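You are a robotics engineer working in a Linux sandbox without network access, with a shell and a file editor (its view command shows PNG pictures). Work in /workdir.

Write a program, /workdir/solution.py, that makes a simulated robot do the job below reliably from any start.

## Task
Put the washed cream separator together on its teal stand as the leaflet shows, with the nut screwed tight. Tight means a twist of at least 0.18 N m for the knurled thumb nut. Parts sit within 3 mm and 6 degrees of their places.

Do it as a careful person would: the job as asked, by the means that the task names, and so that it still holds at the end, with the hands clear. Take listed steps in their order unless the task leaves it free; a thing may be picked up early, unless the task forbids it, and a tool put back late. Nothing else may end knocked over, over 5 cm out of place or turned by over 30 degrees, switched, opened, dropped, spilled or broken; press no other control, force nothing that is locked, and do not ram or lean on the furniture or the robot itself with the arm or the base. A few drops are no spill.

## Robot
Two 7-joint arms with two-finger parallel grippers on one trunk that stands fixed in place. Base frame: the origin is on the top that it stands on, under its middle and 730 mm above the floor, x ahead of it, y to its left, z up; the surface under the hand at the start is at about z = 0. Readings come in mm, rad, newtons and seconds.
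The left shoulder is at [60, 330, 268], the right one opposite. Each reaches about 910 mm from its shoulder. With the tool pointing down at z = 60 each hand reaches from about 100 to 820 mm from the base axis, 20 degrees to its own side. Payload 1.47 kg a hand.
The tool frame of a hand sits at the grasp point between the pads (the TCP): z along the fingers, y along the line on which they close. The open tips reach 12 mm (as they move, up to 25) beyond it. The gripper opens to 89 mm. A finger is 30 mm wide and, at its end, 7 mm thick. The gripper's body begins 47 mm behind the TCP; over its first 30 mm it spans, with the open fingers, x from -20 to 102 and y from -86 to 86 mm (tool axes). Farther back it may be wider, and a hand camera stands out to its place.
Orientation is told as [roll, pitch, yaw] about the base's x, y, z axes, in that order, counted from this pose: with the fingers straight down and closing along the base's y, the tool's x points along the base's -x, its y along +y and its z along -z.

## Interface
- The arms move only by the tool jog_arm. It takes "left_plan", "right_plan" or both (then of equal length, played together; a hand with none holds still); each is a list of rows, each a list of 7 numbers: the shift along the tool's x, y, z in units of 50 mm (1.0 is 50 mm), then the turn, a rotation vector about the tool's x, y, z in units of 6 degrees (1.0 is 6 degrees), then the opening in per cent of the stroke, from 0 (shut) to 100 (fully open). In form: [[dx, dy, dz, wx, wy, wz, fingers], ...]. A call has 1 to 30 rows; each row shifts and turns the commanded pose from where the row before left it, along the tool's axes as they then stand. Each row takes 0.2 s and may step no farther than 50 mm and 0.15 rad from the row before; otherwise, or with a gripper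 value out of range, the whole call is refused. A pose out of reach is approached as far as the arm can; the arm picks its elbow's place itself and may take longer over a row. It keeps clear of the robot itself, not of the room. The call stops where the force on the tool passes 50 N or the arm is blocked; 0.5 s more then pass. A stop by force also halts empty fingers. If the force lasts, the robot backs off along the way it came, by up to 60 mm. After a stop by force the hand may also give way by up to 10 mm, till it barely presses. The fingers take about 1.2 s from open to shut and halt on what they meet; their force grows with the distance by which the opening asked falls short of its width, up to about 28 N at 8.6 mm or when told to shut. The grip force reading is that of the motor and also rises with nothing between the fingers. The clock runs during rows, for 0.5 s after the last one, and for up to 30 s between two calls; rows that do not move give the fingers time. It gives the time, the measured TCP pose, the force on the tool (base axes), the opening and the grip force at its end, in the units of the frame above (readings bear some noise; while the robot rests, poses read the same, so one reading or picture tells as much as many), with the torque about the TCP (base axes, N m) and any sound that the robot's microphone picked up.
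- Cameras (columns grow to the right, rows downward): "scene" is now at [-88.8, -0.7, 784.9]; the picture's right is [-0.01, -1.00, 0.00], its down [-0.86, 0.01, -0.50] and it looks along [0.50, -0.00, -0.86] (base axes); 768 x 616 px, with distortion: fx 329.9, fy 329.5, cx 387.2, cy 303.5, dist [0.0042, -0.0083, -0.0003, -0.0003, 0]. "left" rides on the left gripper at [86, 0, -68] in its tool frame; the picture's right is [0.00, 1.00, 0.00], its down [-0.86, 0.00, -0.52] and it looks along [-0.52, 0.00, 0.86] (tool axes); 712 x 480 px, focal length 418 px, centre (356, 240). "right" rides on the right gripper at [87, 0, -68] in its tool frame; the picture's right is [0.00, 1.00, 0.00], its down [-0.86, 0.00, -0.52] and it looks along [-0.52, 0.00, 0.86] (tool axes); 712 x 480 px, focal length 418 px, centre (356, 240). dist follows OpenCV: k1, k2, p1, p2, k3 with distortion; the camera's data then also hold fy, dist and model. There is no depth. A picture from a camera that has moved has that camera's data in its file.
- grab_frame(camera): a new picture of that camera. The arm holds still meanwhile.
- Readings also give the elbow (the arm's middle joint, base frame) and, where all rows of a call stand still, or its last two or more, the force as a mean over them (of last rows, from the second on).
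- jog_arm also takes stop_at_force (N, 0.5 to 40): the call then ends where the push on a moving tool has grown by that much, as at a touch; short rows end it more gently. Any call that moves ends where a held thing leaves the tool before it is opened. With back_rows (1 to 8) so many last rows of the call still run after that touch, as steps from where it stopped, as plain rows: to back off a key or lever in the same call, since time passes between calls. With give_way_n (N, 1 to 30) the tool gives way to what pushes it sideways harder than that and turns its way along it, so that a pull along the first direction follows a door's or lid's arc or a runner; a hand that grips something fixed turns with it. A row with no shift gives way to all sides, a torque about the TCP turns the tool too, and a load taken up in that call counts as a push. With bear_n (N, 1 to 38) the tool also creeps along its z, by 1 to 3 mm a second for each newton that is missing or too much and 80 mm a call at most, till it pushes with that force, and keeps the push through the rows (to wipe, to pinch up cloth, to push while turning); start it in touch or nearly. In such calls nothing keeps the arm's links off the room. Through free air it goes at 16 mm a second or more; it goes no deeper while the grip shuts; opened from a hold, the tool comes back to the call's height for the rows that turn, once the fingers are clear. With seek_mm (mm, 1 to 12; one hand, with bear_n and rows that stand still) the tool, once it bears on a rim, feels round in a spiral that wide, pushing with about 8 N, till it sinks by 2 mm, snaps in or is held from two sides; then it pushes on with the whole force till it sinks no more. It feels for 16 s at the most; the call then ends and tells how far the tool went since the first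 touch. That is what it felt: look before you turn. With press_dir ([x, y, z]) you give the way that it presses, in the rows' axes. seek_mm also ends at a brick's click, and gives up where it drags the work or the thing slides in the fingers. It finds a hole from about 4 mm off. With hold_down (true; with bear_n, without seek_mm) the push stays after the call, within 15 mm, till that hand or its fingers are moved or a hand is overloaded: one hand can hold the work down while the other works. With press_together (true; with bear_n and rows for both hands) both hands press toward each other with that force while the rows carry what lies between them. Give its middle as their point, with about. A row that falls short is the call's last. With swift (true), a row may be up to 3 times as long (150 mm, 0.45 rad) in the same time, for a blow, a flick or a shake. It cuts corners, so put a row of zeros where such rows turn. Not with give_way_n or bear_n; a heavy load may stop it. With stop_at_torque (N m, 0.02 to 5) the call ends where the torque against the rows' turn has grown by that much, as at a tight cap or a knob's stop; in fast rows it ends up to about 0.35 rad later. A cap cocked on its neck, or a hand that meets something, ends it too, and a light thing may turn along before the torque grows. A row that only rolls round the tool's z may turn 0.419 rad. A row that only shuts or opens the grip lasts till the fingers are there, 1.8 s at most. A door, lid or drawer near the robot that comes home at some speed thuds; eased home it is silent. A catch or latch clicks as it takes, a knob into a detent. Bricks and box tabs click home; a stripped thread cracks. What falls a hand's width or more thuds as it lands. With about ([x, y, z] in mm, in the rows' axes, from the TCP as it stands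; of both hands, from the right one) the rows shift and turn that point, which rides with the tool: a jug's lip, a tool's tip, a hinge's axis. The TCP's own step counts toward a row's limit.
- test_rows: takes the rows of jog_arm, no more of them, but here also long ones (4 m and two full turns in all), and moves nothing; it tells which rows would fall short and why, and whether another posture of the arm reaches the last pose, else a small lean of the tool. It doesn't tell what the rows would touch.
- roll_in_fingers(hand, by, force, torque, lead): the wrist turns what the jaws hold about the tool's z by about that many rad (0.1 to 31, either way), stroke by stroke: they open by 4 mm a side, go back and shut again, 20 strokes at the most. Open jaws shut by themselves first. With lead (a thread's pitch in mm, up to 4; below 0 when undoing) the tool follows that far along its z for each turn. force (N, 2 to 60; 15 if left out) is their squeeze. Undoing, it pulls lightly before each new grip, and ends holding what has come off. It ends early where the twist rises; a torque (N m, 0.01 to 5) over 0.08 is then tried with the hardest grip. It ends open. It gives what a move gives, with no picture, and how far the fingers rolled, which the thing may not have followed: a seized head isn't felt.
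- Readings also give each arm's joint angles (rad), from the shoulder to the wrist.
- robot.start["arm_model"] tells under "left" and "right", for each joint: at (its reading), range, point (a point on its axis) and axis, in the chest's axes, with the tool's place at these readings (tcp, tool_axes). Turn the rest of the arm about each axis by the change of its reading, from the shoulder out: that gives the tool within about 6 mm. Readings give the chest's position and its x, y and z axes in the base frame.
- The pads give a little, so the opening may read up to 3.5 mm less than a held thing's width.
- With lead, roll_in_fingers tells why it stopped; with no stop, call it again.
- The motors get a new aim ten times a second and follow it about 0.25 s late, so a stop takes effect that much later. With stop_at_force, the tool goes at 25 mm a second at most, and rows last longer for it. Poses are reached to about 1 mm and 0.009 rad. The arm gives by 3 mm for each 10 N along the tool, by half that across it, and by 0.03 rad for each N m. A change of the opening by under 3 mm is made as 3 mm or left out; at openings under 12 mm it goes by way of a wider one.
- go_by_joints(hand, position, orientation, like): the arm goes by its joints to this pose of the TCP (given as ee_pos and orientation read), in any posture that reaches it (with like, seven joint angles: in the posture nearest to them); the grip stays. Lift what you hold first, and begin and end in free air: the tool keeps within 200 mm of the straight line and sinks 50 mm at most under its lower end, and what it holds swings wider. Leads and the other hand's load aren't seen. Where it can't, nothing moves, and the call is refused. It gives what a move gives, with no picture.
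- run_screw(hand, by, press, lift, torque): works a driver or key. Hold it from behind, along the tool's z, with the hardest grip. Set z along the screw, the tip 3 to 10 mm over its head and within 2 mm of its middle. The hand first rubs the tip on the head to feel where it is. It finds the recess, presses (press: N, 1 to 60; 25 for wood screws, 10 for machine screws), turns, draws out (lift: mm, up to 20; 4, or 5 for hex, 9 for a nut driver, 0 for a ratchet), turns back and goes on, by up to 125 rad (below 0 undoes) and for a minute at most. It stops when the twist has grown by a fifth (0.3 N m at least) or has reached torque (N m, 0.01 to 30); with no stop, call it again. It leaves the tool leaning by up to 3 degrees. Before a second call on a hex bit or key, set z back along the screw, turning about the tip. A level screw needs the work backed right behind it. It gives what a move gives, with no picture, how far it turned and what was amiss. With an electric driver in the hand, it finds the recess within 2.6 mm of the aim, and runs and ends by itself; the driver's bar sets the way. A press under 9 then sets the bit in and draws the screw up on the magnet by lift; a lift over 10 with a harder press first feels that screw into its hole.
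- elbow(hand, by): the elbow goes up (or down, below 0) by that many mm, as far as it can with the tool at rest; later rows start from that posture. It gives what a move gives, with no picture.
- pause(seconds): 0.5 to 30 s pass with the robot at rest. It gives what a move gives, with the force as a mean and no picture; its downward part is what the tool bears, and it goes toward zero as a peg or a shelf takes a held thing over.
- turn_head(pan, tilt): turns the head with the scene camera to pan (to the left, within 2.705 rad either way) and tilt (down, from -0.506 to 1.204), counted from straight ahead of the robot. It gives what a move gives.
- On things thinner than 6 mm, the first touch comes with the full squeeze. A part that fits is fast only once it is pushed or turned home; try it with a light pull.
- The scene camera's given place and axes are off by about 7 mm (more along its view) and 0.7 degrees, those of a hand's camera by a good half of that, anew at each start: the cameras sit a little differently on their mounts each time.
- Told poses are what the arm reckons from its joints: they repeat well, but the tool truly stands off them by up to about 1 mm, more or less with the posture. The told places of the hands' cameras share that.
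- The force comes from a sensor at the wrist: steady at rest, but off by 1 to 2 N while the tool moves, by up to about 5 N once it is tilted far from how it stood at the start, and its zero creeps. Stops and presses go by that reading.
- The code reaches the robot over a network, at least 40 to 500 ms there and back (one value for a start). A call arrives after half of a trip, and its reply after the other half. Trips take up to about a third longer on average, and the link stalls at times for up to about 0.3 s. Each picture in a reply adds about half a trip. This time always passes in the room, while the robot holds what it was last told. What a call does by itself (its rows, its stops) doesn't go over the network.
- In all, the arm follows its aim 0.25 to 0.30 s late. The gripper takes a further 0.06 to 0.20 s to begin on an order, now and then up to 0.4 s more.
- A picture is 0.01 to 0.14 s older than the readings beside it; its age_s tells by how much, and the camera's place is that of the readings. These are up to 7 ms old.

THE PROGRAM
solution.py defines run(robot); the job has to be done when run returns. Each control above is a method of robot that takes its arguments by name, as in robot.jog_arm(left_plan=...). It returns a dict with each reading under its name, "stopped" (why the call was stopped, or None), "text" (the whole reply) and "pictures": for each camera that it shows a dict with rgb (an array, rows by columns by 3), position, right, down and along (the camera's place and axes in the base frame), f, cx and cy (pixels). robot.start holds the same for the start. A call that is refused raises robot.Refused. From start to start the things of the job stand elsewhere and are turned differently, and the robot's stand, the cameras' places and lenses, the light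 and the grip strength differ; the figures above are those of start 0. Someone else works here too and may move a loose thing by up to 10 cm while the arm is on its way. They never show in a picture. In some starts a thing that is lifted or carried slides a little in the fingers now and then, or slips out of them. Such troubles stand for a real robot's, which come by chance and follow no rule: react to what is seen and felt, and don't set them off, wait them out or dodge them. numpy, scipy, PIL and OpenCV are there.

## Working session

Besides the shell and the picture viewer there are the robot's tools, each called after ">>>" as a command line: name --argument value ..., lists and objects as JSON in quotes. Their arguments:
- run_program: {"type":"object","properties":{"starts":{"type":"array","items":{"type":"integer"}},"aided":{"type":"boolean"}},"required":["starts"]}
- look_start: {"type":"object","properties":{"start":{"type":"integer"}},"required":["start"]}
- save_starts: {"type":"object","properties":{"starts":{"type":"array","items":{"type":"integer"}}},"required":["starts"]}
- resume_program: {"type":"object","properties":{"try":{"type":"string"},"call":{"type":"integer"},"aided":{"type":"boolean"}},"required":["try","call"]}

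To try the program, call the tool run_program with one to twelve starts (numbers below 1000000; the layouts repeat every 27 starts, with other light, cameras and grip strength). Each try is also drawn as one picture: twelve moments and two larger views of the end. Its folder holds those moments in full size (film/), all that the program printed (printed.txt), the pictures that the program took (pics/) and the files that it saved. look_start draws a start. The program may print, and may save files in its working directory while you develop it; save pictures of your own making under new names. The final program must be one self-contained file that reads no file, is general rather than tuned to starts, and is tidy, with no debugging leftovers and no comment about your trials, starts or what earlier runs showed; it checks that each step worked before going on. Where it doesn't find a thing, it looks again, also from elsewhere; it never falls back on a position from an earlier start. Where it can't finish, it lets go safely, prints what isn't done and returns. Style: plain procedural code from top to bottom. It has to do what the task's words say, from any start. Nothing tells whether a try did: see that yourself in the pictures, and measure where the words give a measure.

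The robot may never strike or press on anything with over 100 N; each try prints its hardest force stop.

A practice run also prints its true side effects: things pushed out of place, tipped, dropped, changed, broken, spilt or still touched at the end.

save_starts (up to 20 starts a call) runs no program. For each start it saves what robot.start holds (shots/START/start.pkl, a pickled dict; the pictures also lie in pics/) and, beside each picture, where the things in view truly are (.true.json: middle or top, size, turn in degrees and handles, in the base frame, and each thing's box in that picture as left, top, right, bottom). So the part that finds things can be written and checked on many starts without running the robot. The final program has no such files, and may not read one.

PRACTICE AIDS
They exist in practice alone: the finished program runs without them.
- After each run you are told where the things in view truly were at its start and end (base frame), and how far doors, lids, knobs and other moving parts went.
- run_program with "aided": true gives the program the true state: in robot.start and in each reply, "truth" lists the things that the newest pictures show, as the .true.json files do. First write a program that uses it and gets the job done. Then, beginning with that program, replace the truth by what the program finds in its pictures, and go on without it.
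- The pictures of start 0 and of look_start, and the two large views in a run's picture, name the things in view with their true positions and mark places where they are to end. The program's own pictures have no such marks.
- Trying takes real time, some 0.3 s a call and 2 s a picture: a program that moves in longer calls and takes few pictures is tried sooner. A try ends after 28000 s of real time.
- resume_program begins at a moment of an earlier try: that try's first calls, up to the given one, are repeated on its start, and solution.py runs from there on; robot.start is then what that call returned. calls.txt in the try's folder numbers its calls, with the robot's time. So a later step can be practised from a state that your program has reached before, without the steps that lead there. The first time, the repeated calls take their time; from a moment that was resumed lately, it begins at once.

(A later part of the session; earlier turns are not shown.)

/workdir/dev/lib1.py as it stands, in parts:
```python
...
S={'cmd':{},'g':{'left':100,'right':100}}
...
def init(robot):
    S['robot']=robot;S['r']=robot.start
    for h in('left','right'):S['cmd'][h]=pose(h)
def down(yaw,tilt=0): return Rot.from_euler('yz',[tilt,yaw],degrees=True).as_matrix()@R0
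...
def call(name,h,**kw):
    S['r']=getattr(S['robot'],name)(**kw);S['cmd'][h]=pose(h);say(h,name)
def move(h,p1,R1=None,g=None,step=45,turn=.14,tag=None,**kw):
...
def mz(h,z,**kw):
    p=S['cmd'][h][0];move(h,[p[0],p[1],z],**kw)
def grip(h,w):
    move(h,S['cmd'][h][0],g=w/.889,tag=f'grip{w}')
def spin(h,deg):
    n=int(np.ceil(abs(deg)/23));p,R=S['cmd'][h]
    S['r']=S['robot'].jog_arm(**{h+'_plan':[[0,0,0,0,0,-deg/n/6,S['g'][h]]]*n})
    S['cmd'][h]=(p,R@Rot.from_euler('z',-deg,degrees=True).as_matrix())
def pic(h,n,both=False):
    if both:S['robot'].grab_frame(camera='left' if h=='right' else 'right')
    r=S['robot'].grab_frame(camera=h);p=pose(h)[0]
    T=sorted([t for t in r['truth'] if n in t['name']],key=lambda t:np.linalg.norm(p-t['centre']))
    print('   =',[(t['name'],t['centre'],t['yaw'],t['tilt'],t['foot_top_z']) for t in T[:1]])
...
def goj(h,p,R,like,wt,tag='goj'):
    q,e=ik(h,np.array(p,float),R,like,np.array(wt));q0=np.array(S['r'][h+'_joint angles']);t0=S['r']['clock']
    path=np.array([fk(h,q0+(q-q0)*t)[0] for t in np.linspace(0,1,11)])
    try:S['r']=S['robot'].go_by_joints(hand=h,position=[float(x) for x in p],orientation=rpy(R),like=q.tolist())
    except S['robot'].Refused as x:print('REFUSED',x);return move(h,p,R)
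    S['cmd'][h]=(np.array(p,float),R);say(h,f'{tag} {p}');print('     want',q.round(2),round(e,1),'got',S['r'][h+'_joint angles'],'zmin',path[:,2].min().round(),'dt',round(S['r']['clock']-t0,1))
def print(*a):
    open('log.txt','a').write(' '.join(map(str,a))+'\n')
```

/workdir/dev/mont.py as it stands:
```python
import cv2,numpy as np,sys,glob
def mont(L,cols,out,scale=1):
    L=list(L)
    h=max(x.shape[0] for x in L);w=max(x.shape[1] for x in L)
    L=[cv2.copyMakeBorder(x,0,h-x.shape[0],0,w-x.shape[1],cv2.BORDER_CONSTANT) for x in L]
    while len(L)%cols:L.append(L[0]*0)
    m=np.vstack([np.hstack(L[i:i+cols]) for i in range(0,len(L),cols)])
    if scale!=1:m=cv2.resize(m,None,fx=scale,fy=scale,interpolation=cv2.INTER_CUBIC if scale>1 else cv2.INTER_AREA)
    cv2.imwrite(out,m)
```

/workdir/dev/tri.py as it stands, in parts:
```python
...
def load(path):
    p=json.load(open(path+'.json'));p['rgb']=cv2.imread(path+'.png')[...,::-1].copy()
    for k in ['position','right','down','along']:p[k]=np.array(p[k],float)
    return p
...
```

```bash
cd /workdir && cat runs/012_start0/log.txt | cut -c1-200
```

```text
goj [631, -57, 300] [631.5, -57.1, 300.1] [0.0, -0.1, 137.0] F [0.0, -0.1, 0.1] w 88.8 0.1
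     want [ 0.45  0.62 -0.01  0.97  0.    1.55  1.19] 0.0 got [0.466, 0.623, -0.038, 0.965, 0.024, 1.553, 1.185] zmin 300.0 dt 5.2
grip72 [631.3, -56.9, 300.2] [-0.1, -0.1, 137.1] F [0.1, -0.2, 0.1] w 72.0 0.1
grip50 [631.0, -57.5, 39.9] [-0.1, -0.1, 137.1] F [0.0, -0.3, 0.2] w 58.8 27.6
up [630.7, -57.0, 43.6] [-0.1, -0.1, 137.1] F [0.1, 0.1, -0.1] w 57.2 22.3
   = [('rubber bowl seal', [631.0, -58.0, 31.0], 137.0, 1, [29.0, 33.0])]
up [630.6, -57.4, 46.6] [-0.1, -0.1, 137.1] F [-0.1, -0.1, -0.1] w 54.0 9.7
   = [('rubber bowl seal', [630.0, -57.0, 32.0], 138.0, 4, [29.0, 36.0])]
up [630.7, -57.6, 49.1] [0.0, -0.1, 137.1] F [-0.8, -1.3, -0.2] w 50.1 1.6 stopped in row 4 (right hand): the held thing left the tool
   = [('rubber bowl seal', [630.0, -57.0, 32.0], 139.0, 2, [29.0, 34.0])]
up [630.6, -57.4, 69.6] [-0.1, -0.1, 137.1] F [0.1, -0.1, -0.3] w 49.7 0.1
   = [('rubber bowl seal', [630.0, -58.0, 28.0], 142.0, 0, [26.0, 29.0])]
pause [630.6, -57.4, 69.5] [-0.1, -0.1, 137.1] F [0.0, -0.1, -0.1] w 49.7 0.1
   = [('rubber bowl seal', [630.0, -58.0, 28.0], 142.0, 0, [26.0, 29.0])]
grip72 [630.6, -57.4, 69.4] [-0.1, -0.1, 137.1] F [0.1, -0.1, -0.2] w 72.4 0.1
grip72 [630.7, -57.1, 46.0] [-0.1, -0.1, 137.1] F [0.1, -0.3, 0.3] w 72.4 0.0
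   = [('rubber bowl seal', [630.0, -58.0, 28.0], 142.0, 0, [26.0, 29.0])]
grip52 [630.6, -57.2, 40.8] [0.0, -0.1, 137.1] F [0.0, -0.1, 0.5] w 58.8 17.6
up [630.5, -57.2, 44.0] [-0.1, -0.1, 137.1] F [0.0, 0.1, 0.1] w 58.8 17.6
   = [('rubber bowl seal', [631.0, -58.0, 31.0], 142.0, 1, [29.0, 33.0])]
up [630.6, -57.2, 46.5] [-0.1, -0.1, 137.1] F [0.1, -0.2, 0.1] w 55.6 7.8
   = [('rubber bowl seal', [631.0, -57.0, 31.0], 142.0, 1, [29.0, 33.0])]
up [630.4, -57.3, 50.9] [-0.1, -0.1, 137.1] F [0.0, -0.2, -0.1] w 56.0 8.4
   = [('rubber bowl seal', [630.0, -57.0, 32.0], 142.0, 3, [29.0, 35.0])]
up [630.2, -57.8, 54.5] [-0.1, -0.1, 137.1] F [-0.1, -0.3, -0.2] w 51.6 0.1 stopped in row 4 (right hand): the held thing left the tool
   = [('rubber bowl seal', [630.0, -58.0, 28.0], 143.0, 0, [26.0, 29.0])]
pause [630.3, -57.7, 54.6] [-0.1, -0.1, 137.1] F [0.0, -0.2, -0.2] w 51.6 0.1
   = [('rubber bowl seal', [630.0, -58.0, 28.0], 143.0, 0, [26.0, 29.0])]
grip72 [630.3, -57.7, 54.6] [-0.1, -0.1, 137.1] F [0.2, -0.2, -0.2] w 72.4 0.0
grip72 [630.1, -57.9, 45.1] [-0.1, -0.1, 137.1] F [0.1, -0.2, 0.2] w 72.4 0.1
   = [('rubber bowl seal', [630.0, -58.0, 28.0], 143.0, 0, [26.0, 29.0])]
grip47 [630.4, -57.8, 40.0] [0.0, -0.1, 137.1] F [-0.1, -0.1, 0.7] w 58.4 27.4
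up [630.3, -57.9, 43.2] [0.0, -0.1, 137.1] F [0.0, -0.3, 0.0] w 58.4 27.4
   = [('rubber bowl seal', [630.0, -58.0, 31.0], 143.0, 1, [29.0, 33.0])]
up [630.6, -57.5, 46.1] [-0.1, -0.1, 137.1] F [0.0, -0.2, 0.0] w 54.0 12.9
   = [('rubber bowl seal', [631.0, -58.0, 32.0], 144.0, 3, [29.0, 35.0])]
up [630.2, -57.9, 49.5] [0.1, -0.1, 137.1] F [-0.5, -0.8, 0.1] w 48.8 3.2
   = [('rubber bowl seal', [629.0, -57.0, 32.0], 148.0, 1, [30.0, 34.0])]
up [629.9, -57.7, 52.7] [-0.1, -0.1, 137.1] F [-0.2, -0.2, 0.2] w 48.4 1.7 stopped in row 3 (right hand): the held thing left the tool
   = [('rubber bowl seal', [629.0, -57.0, 32.0], 148.0, 1, [30.0, 34.0])]
pause [629.9, -57.8, 52.7] [-0.1, -0.1, 137.1] F [-0.2, -0.6, 0.1] w 47.6 1.3
   = [('rubber bowl seal', [629.0, -57.0, 33.0], 148.0, 1, [30.0, 35.0])]
to [629.9 -57.8  45. ] [630.3, -57.7, 50.1] [-0.1, -0.1, 137.1] F [0.1, -0.4, 0.0] w 52.0 7.8 stopped in row 2 (right hand): TOUCH
grip72 [629.4, -57.9, 50.4] [-0.1, -0.1, 137.1] F [0.1, -0.2, -0.1] w 72.4 0.0
   = [('rubber bowl seal', [629.0, -57.0, 28.0], 148.0, 0, [26.0, 29.0])]
```

```bash
cd /workdir/dev && python -c "
import glob,cv2
from mont import mont
F=sorted(glob.glob('../runs/012_start0/pics/*.png'))[3:]
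print(len(F))
mont([cv2.imread(F[i])[::-1,::-1][40:320,176:536] for i in [0,1,2,6,7,8,12,13,14,15,16,17]],4,'a.png',1.3)
"
```

```text
18
```

View /workdir/dev/a.png

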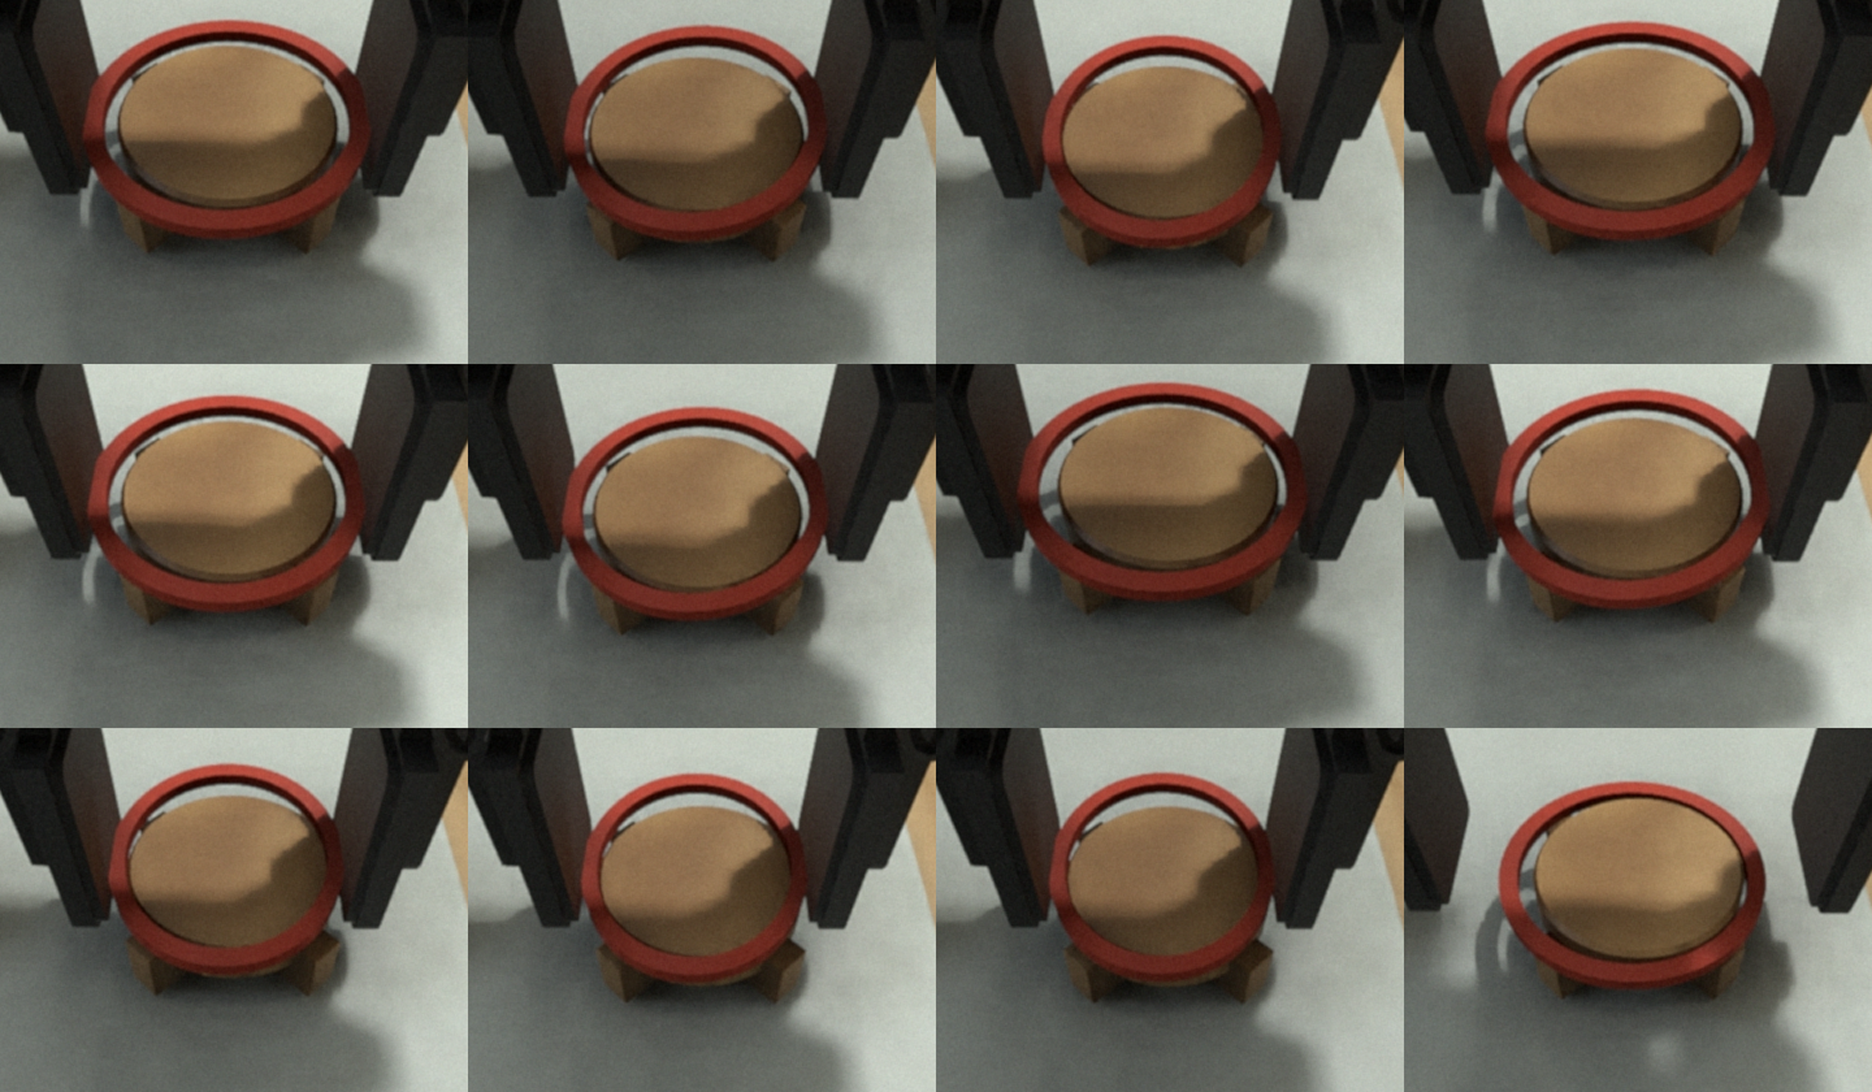

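```bash
cd /workdir && python - <<'E'
import pickle
T=[pickle.load(open(f'shots/{s}/start.pkl','rb'))['right_ee_pos'] for s in range(27)]
open('dev/lib1.py','a').write(f"""
TAB={T}
def layout(): return int(np.linalg.norm(np.array(TAB)-S['robot'].start['right_ee_pos'],axis=1).argmin())
def truth(n,r=None):
    return [t for t in (r or S['robot'].start)['truth'] if n in t['name']]
def sf(x,y):
    t=S.setdefault('stand',None) or truth('stand')[0];S['stand']=t;a=np.radians(t['yaw'])
    return [t['centre'][0]+x*np.cos(a)-y*np.sin(a),t['centre'][1]+x*np.sin(a)+y*np.cos(a)]
""")
E
cat > dev/e.py <<'E'
def run(robot):
    init(robot);h='right';k=layout()
    z,w,st=[(42,40,30),(42,0,30),(42,30,30),(38,48,30),(45,40,6),(38,54,45)][k]
    print('variant',z,w,st)
    xy=sf(-150,-150);yaw=S['stand']['yaw']
    move('left',[480,200,300],down(20))
    goj(h,xy+[300],down(yaw),[.5,.5,0,1.6,0,1,1],[.01,.01,1,.01,.01,.01,.01])
    grip(h,72)
    mz(h,70);r=robot.grab_frame(camera=h);xy=truth('seal',r)[0]['centre'][:2];move(h,xy+[60])
    mz(h,z,step=10,stop_at_force=4);grip(h,w)
    mz(h,z+30,step=st,tag='up');pic(h,'seal')
    call('pause',h,seconds=5);pic(h,'seal')
    if w<40:grip(h,40);pic(h,'seal')
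    mz(h,230,tag='up');pic(h,'seal')
    move(h,sf(0,0)+[230],tag='over');pic(h,'seal')
    mz(h,134,step=5,stop_at_force=4,tag='down');pic(h,'seal')
    grip(h,66);pic(h,'seal');mz(h,230)
E
cat dev/lib1.py dev/e.py > solution.py
```

```text
(no output)
```

>>> run_program --starts '[0,1,3]' --aided true

```text
start 0: the program ran to its end; ended at 36 s after 21 calls; force stops 0; side effects: none; picture: runs/013_start0/film.png
truly, at the start (base frame, mm): separator stand middle [419.0, -65.0, 96.0], turned 137.0 degrees; rubber bowl seal middle [631.0, -57.0, 28.0], turned 137.0 degrees; milk distributor middle [695.0, -117.0, 35.0], turned 137.0 degrees; cone disc middle [760.0, -177.0, 36.0], turned 137.0 degrees; cone disc middle [824.0, -237.0, 36.0], turned 137.0 degrees; cone disc middle [559.0, -134.0, 36.0], turned 137.0 degrees; cone disc middle [624.0, -194.0, 36.0], turned 137.0 degrees; cone disc middle [688.0, -254.0, 36.0], turned 137.0 degrees; cone disc middle [488.0, -211.0, 36.0], turned 137.0 degrees; cone disc middle [552.0, -271.0, 36.0], turned 137.0 degrees; cone disc middle [617.0, -331.0, 36.0], turned 137.0 degrees; brass parting disc middle [681.0, -391.0, 44.0], turned 137.0 degrees; bowl hood middle [753.0, -314.0, 45.0], turned 137.0 degrees; skim milk pan middle [246.0, 21.0, 41.0], turned -43.0 degrees; cream pan middle [358.0, 122.0, 30.0], turned -23.0 degrees; float chamber middle [236.0, 311.0, 32.0], turned 137.0 degrees
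truly, at the end (base frame, mm): separator stand middle [419.0, -65.0, 96.0], turned 137.0 degrees; rubber bowl seal middle [631.0, -57.0, 28.0], turned 137.0 degrees; milk distributor middle [695.0, -117.0, 35.0], turned 137.0 degrees; cone disc middle [760.0, -177.0, 36.0], turned 137.0 degrees; cone disc middle [824.0, -237.0, 36.0], turned 137.0 degrees; cone disc middle [559.0, -134.0, 36.0], turned 137.0 degrees; cone disc middle [624.0, -194.0, 36.0], turned 137.0 degrees; cone disc middle [688.0, -254.0, 36.0], turned 137.0 degrees; cone disc middle [488.0, -211.0, 36.0], turned 137.0 degrees; cone disc middle [552.0, -271.0, 36.0], turned 137.0 degrees; cone disc middle [617.0, -331.0, 36.0], turned 137.0 degrees; brass parting disc middle [681.0, -391.0, 44.0], turned 137.0 degrees; bowl hood middle [753.0, -314.0, 45.0], turned 137.0 degrees; skim milk pan middle [246.0, 21.0, 41.0], turned -43.0 degrees; cream pan middle [358.0, 122.0, 30.0], turned -23.0 degrees; float chamber middle [236.0, 311.0, 32.0], turned 137.0 degrees

start 1: the program ran to its end; ended at 37 s after 23 calls; force stops 0; side effects: none; picture: runs/013_start1/film.png
truly, at the start (base frame, mm): separator stand middle [424.0, -71.0, 96.0], turned 135.0 degrees; rubber bowl seal middle [636.0, -70.0, 28.0], turned 135.0 degrees; milk distributor middle [699.0, -133.0, 35.0], turned 135.0 degrees; cone disc middle [761.0, -195.0, 36.0], turned 135.0 degrees; cone disc middle [823.0, -257.0, 36.0], turned 135.0 degrees; cone disc middle [562.0, -145.0, 36.0], turned 135.0 degrees; cone disc middle [624.0, -207.0, 36.0], turned 135.0 degrees; cone disc middle [687.0, -269.0, 36.0], turned 135.0 degrees; cone disc middle [488.0, -219.0, 36.0], turned 135.0 degrees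; cone disc middle [550.0, -281.0, 36.0], turned 135.0 degrees; cone disc middle [612.0, -343.0, 36.0], turned 135.0 degrees; brass parting disc middle [675.0, -406.0, 44.0], turned 135.0 degrees; bowl hood middle [749.0, -331.0, 45.0], turned 135.0 degrees; skim milk pan middle [255.0, 21.0, 41.0], turned -45.0 degrees; cream pan middle [370.0, 118.0, 30.0], turned -25.0 degrees; float chamber middle [254.0, 311.0, 32.0], turned 135.0 degrees
truly, at the end (base frame, mm): separator stand middle [424.0, -71.0, 96.0], turned 135.0 degrees; rubber bowl seal middle [638.0, -69.0, 28.0], turned 135.0 degrees; milk distributor middle [699.0, -133.0, 35.0], turned 135.0 degrees; cone disc middle [761.0, -195.0, 36.0], turned 135.0 degrees; cone disc middle [823.0, -257.0, 36.0], turned 135.0 degrees; cone disc middle [562.0, -145.0, 36.0], turned 135.0 degrees; cone disc middle [624.0, -207.0, 36.0], turned 135.0 degrees; cone disc middle [687.0, -269.0, 36.0], turned 135.0 degrees; cone disc middle [488.0, -219.0, 36.0], turned 135.0 degrees; cone disc middle [550.0, -281.0, 36.0], turned 135.0 degrees; cone disc middle [612.0, -343.0, 36.0], turned 135.0 degrees; brass parting disc middle [675.0, -406.0, 44.0], turned 135.0 degrees; bowl hood middle [749.0, -331.0, 45.0], turned 135.0 degrees; skim milk pan middle [255.0, 21.0, 41.0], turned -45.0 degrees; cream pan middle [370.0, 118.0, 30.0], turned -25.0 degrees; float chamber middle [254.0, 311.0, 32.0], turned 135.0 degrees

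start 3: the program ran to its end; ended at 38 s after 21 calls; force stops 0; side effects: none; picture: runs/013_start3/film.png
truly, at the start (base frame, mm): separator stand middle [453.0, -80.0, 96.0], turned 135.0 degrees; rubber bowl seal middle [665.0, -82.0, 28.0], turned 135.0 degrees; milk distributor middle [727.0, -144.0, 35.0], turned 135.0 degrees; cone disc middle [789.0, -207.0, 36.0], turned 135.0 degrees; cone disc middle [851.0, -270.0, 36.0], turned 135.0 degrees; cone disc middle [591.0, -155.0, 36.0], turned 135.0 degrees; cone disc middle [652.0, -218.0, 36.0], turned 135.0 degrees; cone disc middle [714.0, -281.0, 36.0], turned 135.0 degrees; cone disc middle [516.0, -229.0, 36.0], turned 135.0 degrees; cone disc middle [578.0, -292.0, 36.0], turned 135.0 degrees; cone disc middle [639.0, -354.0, 36.0], turned 135.0 degrees; brass parting disc middle [701.0, -417.0, 44.0], turned 135.0 degrees; bowl hood middle [776.0, -343.0, 45.0], turned 135.0 degrees; skim milk pan middle [284.0, 13.0, 41.0], turned -45.0 degrees; cream pan middle [400.0, 109.0, 30.0], turned -25.0 degrees; float chamber middle [286.0, 303.0, 32.0], turned 135.0 degrees
truly, at the end (base frame, mm): separator stand middle [453.0, -80.0, 96.0], turned 135.0 degrees; rubber bowl seal middle [665.0, -81.0, 28.0], turned 135.0 degrees; milk distributor middle [727.0, -144.0, 35.0], turned 135.0 degrees; cone disc middle [789.0, -207.0, 36.0], turned 135.0 degrees; cone disc middle [851.0, -270.0, 36.0], turned 135.0 degrees; cone disc middle [591.0, -155.0, 36.0], turned 135.0 degrees; cone disc middle [652.0, -218.0, 36.0], turned 135.0 degrees; cone disc middle [714.0, -281.0, 36.0], turned 135.0 degrees; cone disc middle [516.0, -229.0, 36.0], turned 135.0 degrees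; cone disc middle [578.0, -292.0, 36.0], turned 135.0 degrees; cone disc middle [639.0, -354.0, 36.0], turned 135.0 degrees; brass parting disc middle [701.0, -417.0, 44.0], turned 135.0 degrees; bowl hood middle [776.0, -343.0, 45.0], turned 135.0 degrees; skim milk pan middle [284.0, 13.0, 41.0], turned -45.0 degrees; cream pan middle [400.0, 109.0, 30.0], turned -25.0 degrees; float chamber middle [286.0, 303.0, 32.0], turned 135.0 degrees
```

```bash
cd /workdir && for d in $(ls -d runs/* | tail -3); do echo $d; cat $d/log.txt | cut -c1-170; done
```

```text
runs/013_start0
variant 42 40 30
goj [np.float64(631.0028092522502), np.float64(-57.59669876649923), 300] [631.0, -57.7, 299.4] [-0.1, 0.2, 137.3] F [0.1, -0.3, 0.1] w 88.8 0.1
     want [ 0.45  0.62 -0.01  0.97  0.    1.55  1.19] 0.0 got [0.476, 0.614, -0.052, 0.981, 0.028, 1.545, 1.176] zmin 300.0 dt 5.2
grip72 [630.9, -57.8, 299.9] [-0.1, 0.2, 136.8] F [0.0, -0.1, 0.0] w 72.0 0.0
grip40 [630.7, -57.3, 42.2] [-0.1, 0.2, 136.8] F [-0.1, -0.2, 0.7] w 58.8 27.7
up [630.0, -57.6, 70.7] [0.1, 0.2, 136.8] F [-0.3, -0.6, -0.7] w 40.0 0.0 stopped in row 1 (right hand): the held thing left the tool
   = [('rubber bowl seal', [631.0, -57.0, 28.0], 137.0, 0, [26.0, 29.0])]
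pause [629.9, -57.5, 70.9] [-0.1, 0.2, 136.8] F [0.0, 0.0, 0.1] w 40.0 0.1
   = [('rubber bowl seal', [631.0, -57.0, 28.0], 137.0, 0, [26.0, 29.0])]
up [629.8, -58.0, 229.9] [0.0, 0.2, 136.8] F [0.3, 0.0, -0.3] w 40.0 0.0
   = [('rubber bowl seal', [631.0, -57.0, 28.0], 137.0, 0, [26.0, 29.0])]
over [418.4, -65.1, 229.7] [-0.1, 0.3, 136.8] F [-0.1, 0.0, -0.1] w 40.0 0.0
   = [('rubber bowl seal', [631.0, -57.0, 28.0], 137.0, 0, [26.0, 29.0])]
down [419.6, -65.2, 134.4] [0.0, 0.2, 136.8] F [0.1, -0.1, 0.0] w 40.0 0.1
   = [('rubber bowl seal', [631.0, -57.0, 28.0], 137.0, 0, [26.0, 29.0])]
grip66 [419.5, -65.2, 134.3] [-0.1, 0.2, 136.8] F [0.1, -0.1, 0.1] w 66.0 0.0
   = [('rubber bowl seal', [631.0, -57.0, 28.0], 137.0, 0, [26.0, 29.0])]
runs/013_start1
variant 42 0 30
goj [np.float64(636.1320343559642), np.float64(-71.00000000000001), 300] [636.4, -71.0, 300.2] [-0.1, 0.1, 135.1] F [-0.1, 0.1, -0.2] w 88.7 0.1
     want [ 0.43  0.61 -0.01  0.98  0.    1.55  1.21] 0.0 got [0.426, 0.609, -0.005, 0.988, 0.002, 1.541, 1.204] zmin 300.0 dt 3.8
grip72 [636.3, -70.9, 300.3] [-0.1, 0.2, 135.1] F [-0.1, -0.2, -0.2] w 72.0 0.0
grip0 [635.7, -69.7, 42.1] [-0.1, 0.1, 135.1] F [-0.1, 0.1, -0.2] w 58.9 27.1
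up [635.5, -70.3, 71.2] [-0.1, 0.0, 135.1] F [-0.4, 0.3, -0.9] w 14.0 2.1 stopped in row 1 (right hand): the held thing left the tool
   = [('rubber bowl seal', [638.0, -69.0, 28.0], 135.0, 0, [26.0, 29.0])]
pause [635.6, -70.3, 71.3] [-0.2, 0.0, 135.1] F [0.1, 0.1, -0.3] w 0.0 21.5
   = [('rubber bowl seal', [638.0, -69.0, 28.0], 135.0, 0, [26.0, 29.0])]
grip40 [635.6, -70.3, 71.3] [-0.2, 0.0, 135.1] F [0.1, 0.1, -0.3] w 40.0 0.2
   = [('rubber bowl seal', [638.0, -69.0, 28.0], 135.0, 0, [26.0, 29.0])]
up [635.2, -70.5, 229.6] [-0.2, 0.0, 135.0] F [-0.2, -0.5, -1.2] w 40.0 0.0
   = [('rubber bowl seal', [638.0, -69.0, 28.0], 135.0, 0, [26.0, 29.0])]
over [423.9, -71.1, 230.2] [-0.2, 0.0, 135.0] F [-0.3, 0.1, -0.2] w 40.0 0.0
   = [('rubber bowl seal', [638.0, -69.0, 28.0], 135.0, 0, [26.0, 29.0])]
down [424.7, -70.4, 134.4] [-0.2, 0.0, 135.1] F [-0.2, 0.4, -0.4] w 40.0 0.1
   = [('rubber bowl seal', [638.0, -69.0, 28.0], 135.0, 0, [26.0, 29.0])]
grip66 [424.7, -70.5, 134.6] [-0.2, 0.0, 135.1] F [-0.3, 0.3, -0.5] w 66.1 0.1
   = [('rubber bowl seal', [638.0, -69.0, 28.0], 135.0, 0, [26.0, 29.0])]
runs/013_start3
variant 38 48 30
goj [np.float64(665.1320343559642), np.float64(-80.00000000000001), 300] [665.7, -80.1, 300.8] [0.0, 0.0, 135.0] F [0.1, 0.1, 0.2] w 88.7 0.1
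     want [ 0.38  0.79  0.04  0.68 -0.03  1.67  1.19] 0.0 got [0.405, 0.799, -0.035, 0.665, 0.024, 1.677, 1.169] zmin 300.0 dt 5.3
grip72 [665.3, -79.9, 300.2] [0.0, 0.0, 135.0] F [0.0, 0.0, 0.2] w 72.1 0.2
grip48 [665.6, -82.0, 39.3] [0.0, 0.0, 135.1] F [-0.1, 0.3, 2.0] w 58.8 27.2
up [664.6, -82.2, 68.6] [0.0, 0.0, 135.1] F [0.2, 0.4, -0.3] w 47.9 0.0 stopped in row 1 (right hand): the held thing left the tool
   = [('rubber bowl seal', [665.0, -81.0, 28.0], 135.0, 0, [26.0, 29.0])]
pause [664.6, -82.4, 68.6] [0.1, 0.0, 135.0] F [0.3, 0.4, -0.2] w 47.9 0.0
   = [('rubber bowl seal', [665.0, -81.0, 28.0], 135.0, 0, [26.0, 29.0])]
up [664.3, -82.1, 230.4] [0.0, 0.0, 135.1] F [0.1, 0.2, 0.7] w 47.9 0.0
   = [('rubber bowl seal', [665.0, -81.0, 28.0], 135.0, 0, [26.0, 29.0])]
over [452.4, -80.4, 229.1] [0.0, 0.0, 135.0] F [-0.1, 0.2, 0.2] w 47.9 0.1
   = [('rubber bowl seal', [665.0, -81.0, 28.0], 135.0, 0, [26.0, 29.0])]
down [452.6, -80.5, 133.1] [0.1, 0.0, 135.0] F [0.2, 0.1, 0.0] w 47.9 0.0
   = [('rubber bowl seal', [665.0, -81.0, 28.0], 135.0, 0, [26.0, 29.0])]
grip66 [452.6, -80.5, 133.3] [0.1, 0.0, 135.0] F [-0.1, 0.3, 0.0] w 66.0 0.1
   = [('rubber bowl seal', [665.0, -81.0, 28.0], 135.0, 0, [26.0, 29.0])]
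```

```bash
cd /workdir && cat > dev/e.py <<'E'
def run(robot):
    init(robot);h='right';k=layout()
    xy=sf(-150,-150);yaw=S['stand']['yaw'];a=np.radians(yaw);ex=np.array([np.cos(a),np.sin(a),0])
    move('left',[480,200,300],down(20))
    goj(h,xy+[200],down(yaw),[.5,.5,0,1.6,0,1,1],[.01,.01,1,.01,.01,.01,.01])
    grip(h,20);mz(h,62);mz(h,50,step=.5,stop_at_force=2);call('pause',h,seconds=.5);mz(h,70)
    grip(h,72)
    r=robot.grab_frame(camera=h);xy=truth('seal',r)[0]['centre'][:2];move(h,xy+[60])
    mz(h,40,step=10,stop_at_force=4);grip(h,48)
    mz(h,51,step=2,tag='up');pic(h,'seal')
    move(h,np.array(xy+[51])+4.5*ex,step=2,tag='shift');pic(h,'seal')
    grip(h,72);pic(h,'seal')
    mz(h,80);spin(h,90);grip(h,20);pic(h,'seal')
E
cat dev/lib1.py dev/e.py > solution.py
```

```text
(no output)
```

>>> run_program --starts '[0]' --aided true

```text
start 0: the program ran to its end; ended at 34 s after 22 calls; force stops 0; side effects: none; picture: runs/014_start0/film.png
truly, at the start (base frame, mm): separator stand middle [419.0, -65.0, 96.0], turned 137.0 degrees; rubber bowl seal middle [631.0, -57.0, 28.0], turned 137.0 degrees; milk distributor middle [695.0, -117.0, 35.0], turned 137.0 degrees; cone disc middle [760.0, -177.0, 36.0], turned 137.0 degrees; cone disc middle [824.0, -237.0, 36.0], turned 137.0 degrees; cone disc middle [559.0, -134.0, 36.0], turned 137.0 degrees; cone disc middle [624.0, -194.0, 36.0], turned 137.0 degrees; cone disc middle [688.0, -254.0, 36.0], turned 137.0 degrees; cone disc middle [488.0, -211.0, 36.0], turned 137.0 degrees; cone disc middle [552.0, -271.0, 36.0], turned 137.0 degrees; cone disc middle [617.0, -331.0, 36.0], turned 137.0 degrees; brass parting disc middle [681.0, -391.0, 44.0], turned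 137.0 degrees; bowl hood middle [753.0, -314.0, 45.0], turned 137.0 degrees; skim milk pan middle [246.0, 21.0, 41.0], turned -43.0 degrees; cream pan middle [358.0, 122.0, 30.0], turned -23.0 degrees; float chamber middle [236.0, 311.0, 32.0], turned 137.0 degrees
truly, at the end (base frame, mm): separator stand middle [419.0, -65.0, 96.0], turned 137.0 degrees; rubber bowl seal middle [629.0, -55.0, 28.0], turned 137.0 degrees; milk distributor middle [695.0, -117.0, 35.0], turned 137.0 degrees; cone disc middle [760.0, -177.0, 36.0], turned 137.0 degrees; cone disc middle [824.0, -237.0, 36.0], turned 137.0 degrees; cone disc middle [559.0, -134.0, 36.0], turned 137.0 degrees; cone disc middle [624.0, -194.0, 36.0], turned 137.0 degrees; cone disc middle [688.0, -254.0, 36.0], turned 137.0 degrees; cone disc middle [488.0, -211.0, 36.0], turned 137.0 degrees; cone disc middle [552.0, -271.0, 36.0], turned 137.0 degrees; cone disc middle [617.0, -331.0, 36.0], turned 137.0 degrees; brass parting disc middle [681.0, -391.0, 44.0], turned 137.0 degrees; bowl hood middle [753.0, -314.0, 45.0], turned 137.0 degrees; skim milk pan middle [246.0, 21.0, 41.0], turned -43.0 degrees; cream pan middle [358.0, 122.0, 30.0], turned -23.0 degrees; float chamber middle [236.0, 311.0, 32.0], turned 137.0 degrees
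```

```bash
cd /workdir && cat > dev/last.sh <<'E'
#!/bin/bash
# usage: last.sh [n]  -> logs of the newest n run folders
cd /workdir; for d in $(ls -dt runs/* | head -${1:-1} | sort); do echo $d; cat $d/log.txt | cut -c1-${2:-170}; done
E
chmod +x dev/last.sh; dev/last.sh; cat > dev/lp.py <<'E'
import glob,cv2,sys,os
from mont import mont
d=max(glob.glob('/workdir/runs/*'),key=os.path.getmtime)
F=[f for f in sorted(glob.glob(d+'/pics/*.png')) if '/000_' not in f]
I=eval(sys.argv[1]) if len(sys.argv)>1 else range(len(F))
sc=float(sys.argv[2]) if len(sys.argv)>2 else 1
full=len(sys.argv)>3
mont([cv2.imread(F[i])[::-1,::-1] if full else cv2.imread(F[i])[::-1,::-1][40:320,176:536] for i in I],3 if full else 4,'/workdir/dev/a.png',sc)
E
cd dev; python lp.py "[1,2,3,4]"
```

```text
runs/014_start0
goj [np.float64(631.0028092522502), np.float64(-57.59669876649923), 200] [630.6, -57.7, 199.9] [-0.1, 0.1, 137.1] F [-0.2, -0.5, -0.1] w 88.8 0.1
     want [ 0.45  0.59 -0.    1.3   0.    1.25  1.2 ] 0.0 got [0.445, 0.588, 0.0, 1.307, -0.002, 1.243, 1.196] zmin 200.0 dt 5.2
grip20 [630.8, -57.8, 199.9] [-0.1, 0.1, 137.1] F [0.1, 0.0, 0.1] w 20.0 0.1
to [631.00280925 -57.59669877  50.        ] [631.0, -57.7, 56.3] [0.0, 0.1, 137.1] F [-0.1, -0.2, 0.8] w 20.0 0.1 stopped in row 15 (right hand): TOUCH
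pause [631.0, -57.7, 56.3] [-0.1, 0.1, 137.1] F [-0.2, -0.1, 0.2] w 20.0 0.2
grip72 [630.9, -57.1, 69.9] [-0.1, 0.1, 137.1] F [0.0, -0.1, -0.1] w 71.6 0.2
grip48 [630.6, -57.1, 40.8] [-0.1, 0.1, 137.1] F [-0.3, -0.2, 0.6] w 58.8 28.5
up [630.7, -57.4, 50.1] [-0.1, 0.1, 137.1] F [0.3, 0.1, 0.0] w 48.4 0.6 stopped in row 6 (right hand): the held thing left the tool
   = [('rubber bowl seal', [631.0, -58.0, 33.0], 137.0, 0, [31.0, 34.0])]
shift [627.4, -53.8, 51.1] [-0.1, 0.1, 137.1] F [0.0, -0.3, 0.0] w 48.0 0.9
   = [('rubber bowl seal', [628.0, -55.0, 33.0], 137.0, 0, [31.0, 34.0])]
grip72 [627.6, -53.9, 51.1] [-0.1, 0.1, 137.1] F [0.0, -0.3, 0.0] w 72.0 0.0
   = [('rubber bowl seal', [629.0, -55.0, 28.0], 137.0, 0, [26.0, 29.0])]
grip20 [627.9, -53.7, 80.0] [0.2, 0.2, -132.9] F [0.1, -0.2, 0.1] w 19.6 0.2
   = [('rubber bowl seal', [629.0, -55.0, 28.0], 137.0, 0, [26.0, 29.0])]
```

View /workdir/dev/a.png

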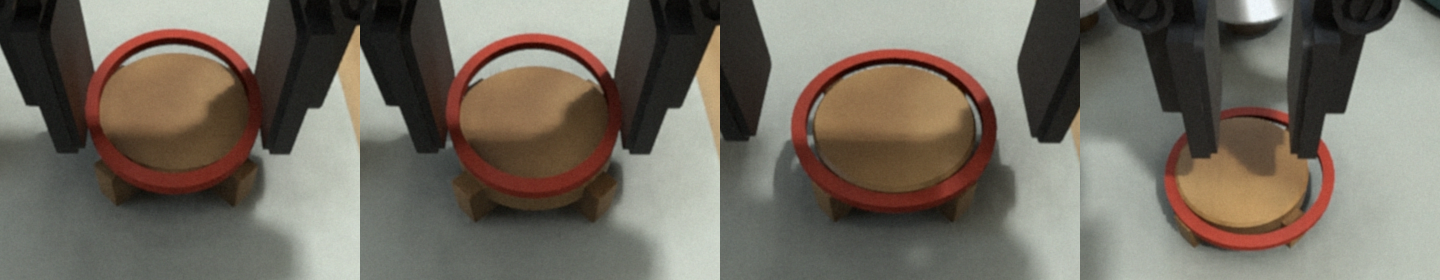

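```bash
cd /workdir && cat runs/014_start0/calls.txt | cut -c1-100 | sed -n 10,20p; cat > dev/e.py <<'E'
def run(robot):
    init(robot);h='right';k=layout()
    xy=sf(-150,-150);yaw=S['stand']['yaw'];a=np.radians(yaw);ex=np.array([np.cos(a),np.sin(a),0])
    move('left',[480,200,300],down(20))
    goj(h,xy+[200],down(yaw),[.5,.5,0,1.6,0,1,1],[.01,.01,1,.01,.01,.01,.01])
    grip(h,72);mz(h,70)
    r=robot.grab_frame(camera=h);xy=truth('seal',r)[0]['centre'][:2];move(h,xy+[60])
    mz(h,41,step=10,stop_at_force=4);grip(h,48)
    mz(h,50,step=2,tag='up');call('pause',h,seconds=2);pic(h,'seal')
    if k==1:
        mz(h,55,step=1,tag='up');pic(h,'seal')
        grip(h,40);pic(h,'seal');mz(h,56);grip(h,30);pic(h,'seal');grip(h,0);pic(h,'seal')
        zs=[58,62,80]
    else:zs=[53,56,60,80]
    for z in zs:
        mz(h,z,step=1 if z<70 else 5,tag='up');pic(h,'seal')
    mz(h,230,tag='up',step=20);pic(h,'seal')
    move(h,sf(0,0)+[230],tag='over',step=20);pic(h,'seal')
    mz(h,134,step=5,stop_at_force=4,tag='down');pic(h,'seal')
    grip(h,66);pic(h,'seal');mz(h,230)
E
cat dev/lib1.py dev/e.py > solution.py
```

```text
10 20.0 s jog_arm
11 21.6 s jog_arm
12 23.3 s jog_arm
13 25.0 s jog_arm
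14 25.3 s grab_frame
15 26.9 s jog_arm
16 27.2 s grab_frame
17 28.8 s jog_arm
18 29.1 s grab_frame
19 30.4 s jog_arm
20 32.0 s jog_arm
```

>>> run_program --starts '[0,1]' --aided true

```text
start 0: the program ran to its end; ended at 43 s after 28 calls; force stops 0; side effects: none; picture: runs/015_start0/film.png
truly, at the start (base frame, mm): separator stand middle [419.0, -65.0, 96.0], turned 137.0 degrees; rubber bowl seal middle [631.0, -57.0, 28.0], turned 137.0 degrees; milk distributor middle [695.0, -117.0, 35.0], turned 137.0 degrees; cone disc middle [760.0, -177.0, 36.0], turned 137.0 degrees; cone disc middle [824.0, -237.0, 36.0], turned 137.0 degrees; cone disc middle [559.0, -134.0, 36.0], turned 137.0 degrees; cone disc middle [624.0, -194.0, 36.0], turned 137.0 degrees; cone disc middle [688.0, -254.0, 36.0], turned 137.0 degrees; cone disc middle [488.0, -211.0, 36.0], turned 137.0 degrees; cone disc middle [552.0, -271.0, 36.0], turned 137.0 degrees; cone disc middle [617.0, -331.0, 36.0], turned 137.0 degrees; brass parting disc middle [681.0, -391.0, 44.0], turned 137.0 degrees; bowl hood middle [753.0, -314.0, 45.0], turned 137.0 degrees; skim milk pan middle [246.0, 21.0, 41.0], turned -43.0 degrees; cream pan middle [358.0, 122.0, 30.0], turned -23.0 degrees; float chamber middle [236.0, 311.0, 32.0], turned 137.0 degrees
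truly, at the end (base frame, mm): separator stand middle [419.0, -65.0, 96.0], turned 137.0 degrees; rubber bowl seal middle [631.0, -58.0, 28.0], turned 139.0 degrees; milk distributor middle [695.0, -117.0, 35.0], turned 137.0 degrees; cone disc middle [760.0, -177.0, 36.0], turned 137.0 degrees; cone disc middle [824.0, -237.0, 36.0], turned 137.0 degrees; cone disc middle [559.0, -134.0, 36.0], turned 137.0 degrees; cone disc middle [624.0, -194.0, 36.0], turned 137.0 degrees; cone disc middle [688.0, -254.0, 36.0], turned 137.0 degrees; cone disc middle [488.0, -211.0, 36.0], turned 137.0 degrees; cone disc middle [552.0, -271.0, 36.0], turned 137.0 degrees; cone disc middle [617.0, -331.0, 36.0], turned 137.0 degrees; brass parting disc middle [681.0, -391.0, 44.0], turned 137.0 degrees; bowl hood middle [753.0, -314.0, 45.0], turned 137.0 degrees; skim milk pan middle [246.0, 21.0, 41.0], turned -43.0 degrees; cream pan middle [358.0, 122.0, 30.0], turned -23.0 degrees; float chamber middle [236.0, 311.0, 32.0], turned 137.0 degrees

start 1: the program ran to its end; ended at 43 s after 35 calls; force stops 0; side effects: none; picture: runs/015_start1/film.png
truly, at the start (base frame, mm): separator stand middle [424.0, -71.0, 96.0], turned 135.0 degrees; rubber bowl seal middle [636.0, -70.0, 28.0], turned 135.0 degrees; milk distributor middle [699.0, -133.0, 35.0], turned 135.0 degrees; cone disc middle [761.0, -195.0, 36.0], turned 135.0 degrees; cone disc middle [823.0, -257.0, 36.0], turned 135.0 degrees; cone disc middle [562.0, -145.0, 36.0], turned 135.0 degrees; cone disc middle [624.0, -207.0, 36.0], turned 135.0 degrees; cone disc middle [687.0, -269.0, 36.0], turned 135.0 degrees; cone disc middle [488.0, -219.0, 36.0], turned 135.0 degrees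; cone disc middle [550.0, -281.0, 36.0], turned 135.0 degrees; cone disc middle [612.0, -343.0, 36.0], turned 135.0 degrees; brass parting disc middle [675.0, -406.0, 44.0], turned 135.0 degrees; bowl hood middle [749.0, -331.0, 45.0], turned 135.0 degrees; skim milk pan middle [255.0, 21.0, 41.0], turned -45.0 degrees; cream pan middle [370.0, 118.0, 30.0], turned -25.0 degrees; float chamber middle [254.0, 311.0, 32.0], turned 135.0 degrees
truly, at the end (base frame, mm): separator stand middle [424.0, -71.0, 96.0], turned 135.0 degrees; rubber bowl seal middle [636.0, -70.0, 28.0], turned 134.0 degrees; milk distributor middle [699.0, -133.0, 35.0], turned 135.0 degrees; cone disc middle [761.0, -195.0, 36.0], turned 135.0 degrees; cone disc middle [823.0, -257.0, 36.0], turned 135.0 degrees; cone disc middle [562.0, -145.0, 36.0], turned 135.0 degrees; cone disc middle [624.0, -207.0, 36.0], turned 135.0 degrees; cone disc middle [687.0, -269.0, 36.0], turned 135.0 degrees; cone disc middle [488.0, -219.0, 36.0], turned 135.0 degrees; cone disc middle [550.0, -281.0, 36.0], turned 135.0 degrees; cone disc middle [613.0, -343.0, 36.0], turned 135.0 degrees; brass parting disc middle [675.0, -406.0, 44.0], turned 135.0 degrees; bowl hood middle [749.0, -331.0, 45.0], turned 135.0 degrees; skim milk pan middle [255.0, 21.0, 41.0], turned -45.0 degrees; cream pan middle [370.0, 118.0, 30.0], turned -25.0 degrees; float chamber middle [254.0, 311.0, 32.0], turned 135.0 degrees
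```

```bash
cd /workdir && dev/last.sh 2
```

```text
runs/015_start0
goj [np.float64(631.0028092522502), np.float64(-57.59669876649923), 200] [631.2, -57.5, 200.1] [0.0, 0.3, 137.1] F [0.1, -0.2, 0.1] w 88.8 0.2
     want [ 0.45  0.59 -0.    1.3   0.    1.25  1.2 ] 0.0 got [0.456, 0.592, -0.012, 1.302, 0.002, 1.246, 1.192] zmin 200.0 dt 5.2
grip72 [631.1, -57.6, 200.0] [0.0, 0.3, 137.2] F [0.2, -0.1, 0.1] w 72.0 0.0
grip48 [630.9, -57.1, 41.4] [0.0, 0.3, 137.2] F [-0.1, -0.1, 0.4] w 58.8 27.4
up [631.3, -57.0, 50.1] [0.0, 0.3, 137.2] F [-0.1, -0.1, 0.0] w 48.0 0.6 stopped in row 5 (right hand): the held thing left the tool
pause [631.2, -57.0, 50.0] [0.0, 0.3, 137.2] F [-0.1, -0.1, -0.1] w 48.4 0.8
   = [('rubber bowl seal', [632.0, -57.0, 33.0], 139.0, 180, [31.0, 34.0])]
up [631.4, -56.8, 53.9] [0.0, 0.3, 137.2] F [0.0, 0.2, 1.3] w 48.8 0.8
   = [('rubber bowl seal', [632.0, -57.0, 33.0], 139.0, 180, [31.0, 34.0])]
up [631.2, -57.1, 55.8] [0.0, 0.3, 137.2] F [-0.1, -0.1, 0.0] w 48.0 0.1
   = [('rubber bowl seal', [631.0, -58.0, 28.0], 139.0, 180, [26.0, 29.0])]
up [631.0, -56.9, 60.7] [0.0, 0.3, 137.2] F [0.0, 0.0, 0.0] w 48.0 0.1
   = [('rubber bowl seal', [631.0, -58.0, 28.0], 139.0, 180, [26.0, 29.0])]
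up [631.3, -57.0, 80.1] [0.0, 0.3, 137.2] F [0.0, 0.0, -0.1] w 48.0 0.0
   = [('rubber bowl seal', [631.0, -58.0, 28.0], 139.0, 180, [26.0, 29.0])]
up [630.8, -56.8, 229.4] [0.0, 0.3, 137.2] F [0.0, 0.2, -0.5] w 48.0 0.0
   = [('rubber bowl seal', [631.0, -58.0, 28.0], 139.0, 180, [26.0, 29.0])]
over [418.6, -64.0, 229.7] [-0.1, 0.4, 137.2] F [0.0, -0.1, 0.0] w 48.0 0.1
   = [('rubber bowl seal', [631.0, -58.0, 28.0], 139.0, 180, [26.0, 29.0])]
down [419.3, -64.3, 133.8] [0.1, 0.3, 137.2] F [0.0, -0.1, 0.1] w 48.0 0.0
   = [('rubber bowl seal', [631.0, -58.0, 28.0], 139.0, 180, [26.0, 29.0])]
grip66 [419.4, -64.2, 134.2] [0.0, 0.3, 137.2] F [-0.1, 0.0, 0.2] w 66.0 0.0
   = [('rubber bowl seal', [631.0, -58.0, 28.0], 139.0, 180, [26.0, 29.0])]
runs/015_start1
goj [np.float64(636.1320343559642), np.float64(-71.00000000000001), 200] [636.2, -70.4, 200.1] [0.0, 0.1, 135.0] F [-0.4, 0.2, 0.1] w 88.7 0.1
     want [ 0.46  0.59 -0.05  1.31  0.03  1.25  1.19] 0.0 got [0.459, 0.588, -0.052, 1.307, 0.03, 1.246, 1.194] zmin 200.0 dt 3.0
grip72 [635.9, -71.4, 200.1] [0.1, 0.1, 134.9] F [0.1, 0.0, 0.0] w 72.0 0.1
grip48 [636.1, -69.9, 41.1] [0.1, 0.1, 134.9] F [0.0, 0.0, 0.4] w 58.9 27.3
up [636.0, -69.2, 50.9] [0.2, 0.1, 134.9] F [0.2, 0.0, 0.6] w 47.5 0.9 stopped in row 5 (right hand): the held thing left the tool
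pause [636.0, -69.2, 50.8] [0.3, 0.1, 134.9] F [-0.1, 0.0, -0.2] w 47.2 1.0
   = [('rubber bowl seal', [637.0, -70.0, 33.0], 134.0, 0, [31.0, 34.0])]
up [635.4, -69.5, 53.1] [0.3, 0.1, 134.9] F [-0.1, -0.3, -0.3] w 46.8 0.1
   = [('rubber bowl seal', [636.0, -70.0, 28.0], 134.0, 0, [26.0, 29.0])]
grip40 [635.9, -69.3, 55.1] [0.2, 0.1, 134.9] F [-0.8, -0.1, 2.7] w 40.0 0.6
   = [('rubber bowl seal', [636.0, -70.0, 28.0], 134.0, 0, [26.0, 29.0])]
grip30 [635.8, -68.7, 56.1] [0.0, 0.1, 134.9] F [-0.2, 0.0, 3.0] w 30.1 0.2
   = [('rubber bowl seal', [636.0, -70.0, 28.0], 134.0, 0, [26.0, 29.0])]
grip0 [635.7, -69.3, 55.4] [0.0, 0.0, 134.9] F [-1.0, -0.9, 3.8] w 0.0 21.8
   = [('rubber bowl seal', [636.0, -70.0, 28.0], 134.0, 0, [26.0, 29.0])]
up [635.2, -69.4, 55.7] [0.0, 0.0, 134.9] F [0.0, 0.3, -0.5] w 0.0 22.3 stopped in row 2 (right hand): the held thing left the tool
   = [('rubber bowl seal', [636.0, -70.0, 28.0], 134.0, 0, [26.0, 29.0])]
up [636.1, -69.7, 63.3] [-0.1, 0.1, 134.9] F [-0.4, 0.0, -0.7] w 0.0 22.6
   = [('rubber bowl seal', [636.0, -70.0, 28.0], 134.0, 0, [26.0, 29.0])]
up [635.6, -69.8, 81.4] [-0.1, 0.1, 134.9] F [-0.1, 0.0, -0.4] w 0.0 22.4
   = [('rubber bowl seal', [636.0, -70.0, 28.0], 134.0, 0, [26.0, 29.0])]
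up [635.3, -69.7, 232.5] [0.0, 0.1, 134.9] F [-0.3, 0.1, -0.7] w 0.0 22.6
   = [('rubber bowl seal', [636.0, -70.0, 28.0], 134.0, 0, [26.0, 29.0])]
over [424.1, -71.0, 231.9] [-0.1, 0.1, 134.9] F [-0.1, 0.1, -0.4] w 0.0 22.5
   = [('rubber bowl seal', [636.0, -70.0, 28.0], 134.0, 0, [26.0, 29.0])]
down [425.2, -71.0, 203.4] [0.0, 0.1, 134.9] F [-0.1, 0.1, 0.2] w 0.0 22.6 stopped in row 8 (right hand): TOUCH
   = [('rubber bowl seal', [636.0, -70.0, 28.0], 134.0, 0, [26.0, 29.0])]
grip66 [424.4, -70.9, 203.5] [-0.1, 0.1, 134.9] F [-0.1, 0.2, -0.3] w 66.1 0.1
   = [('rubber bowl seal', [636.0, -70.0, 28.0], 134.0, 0, [26.0, 29.0])]
```

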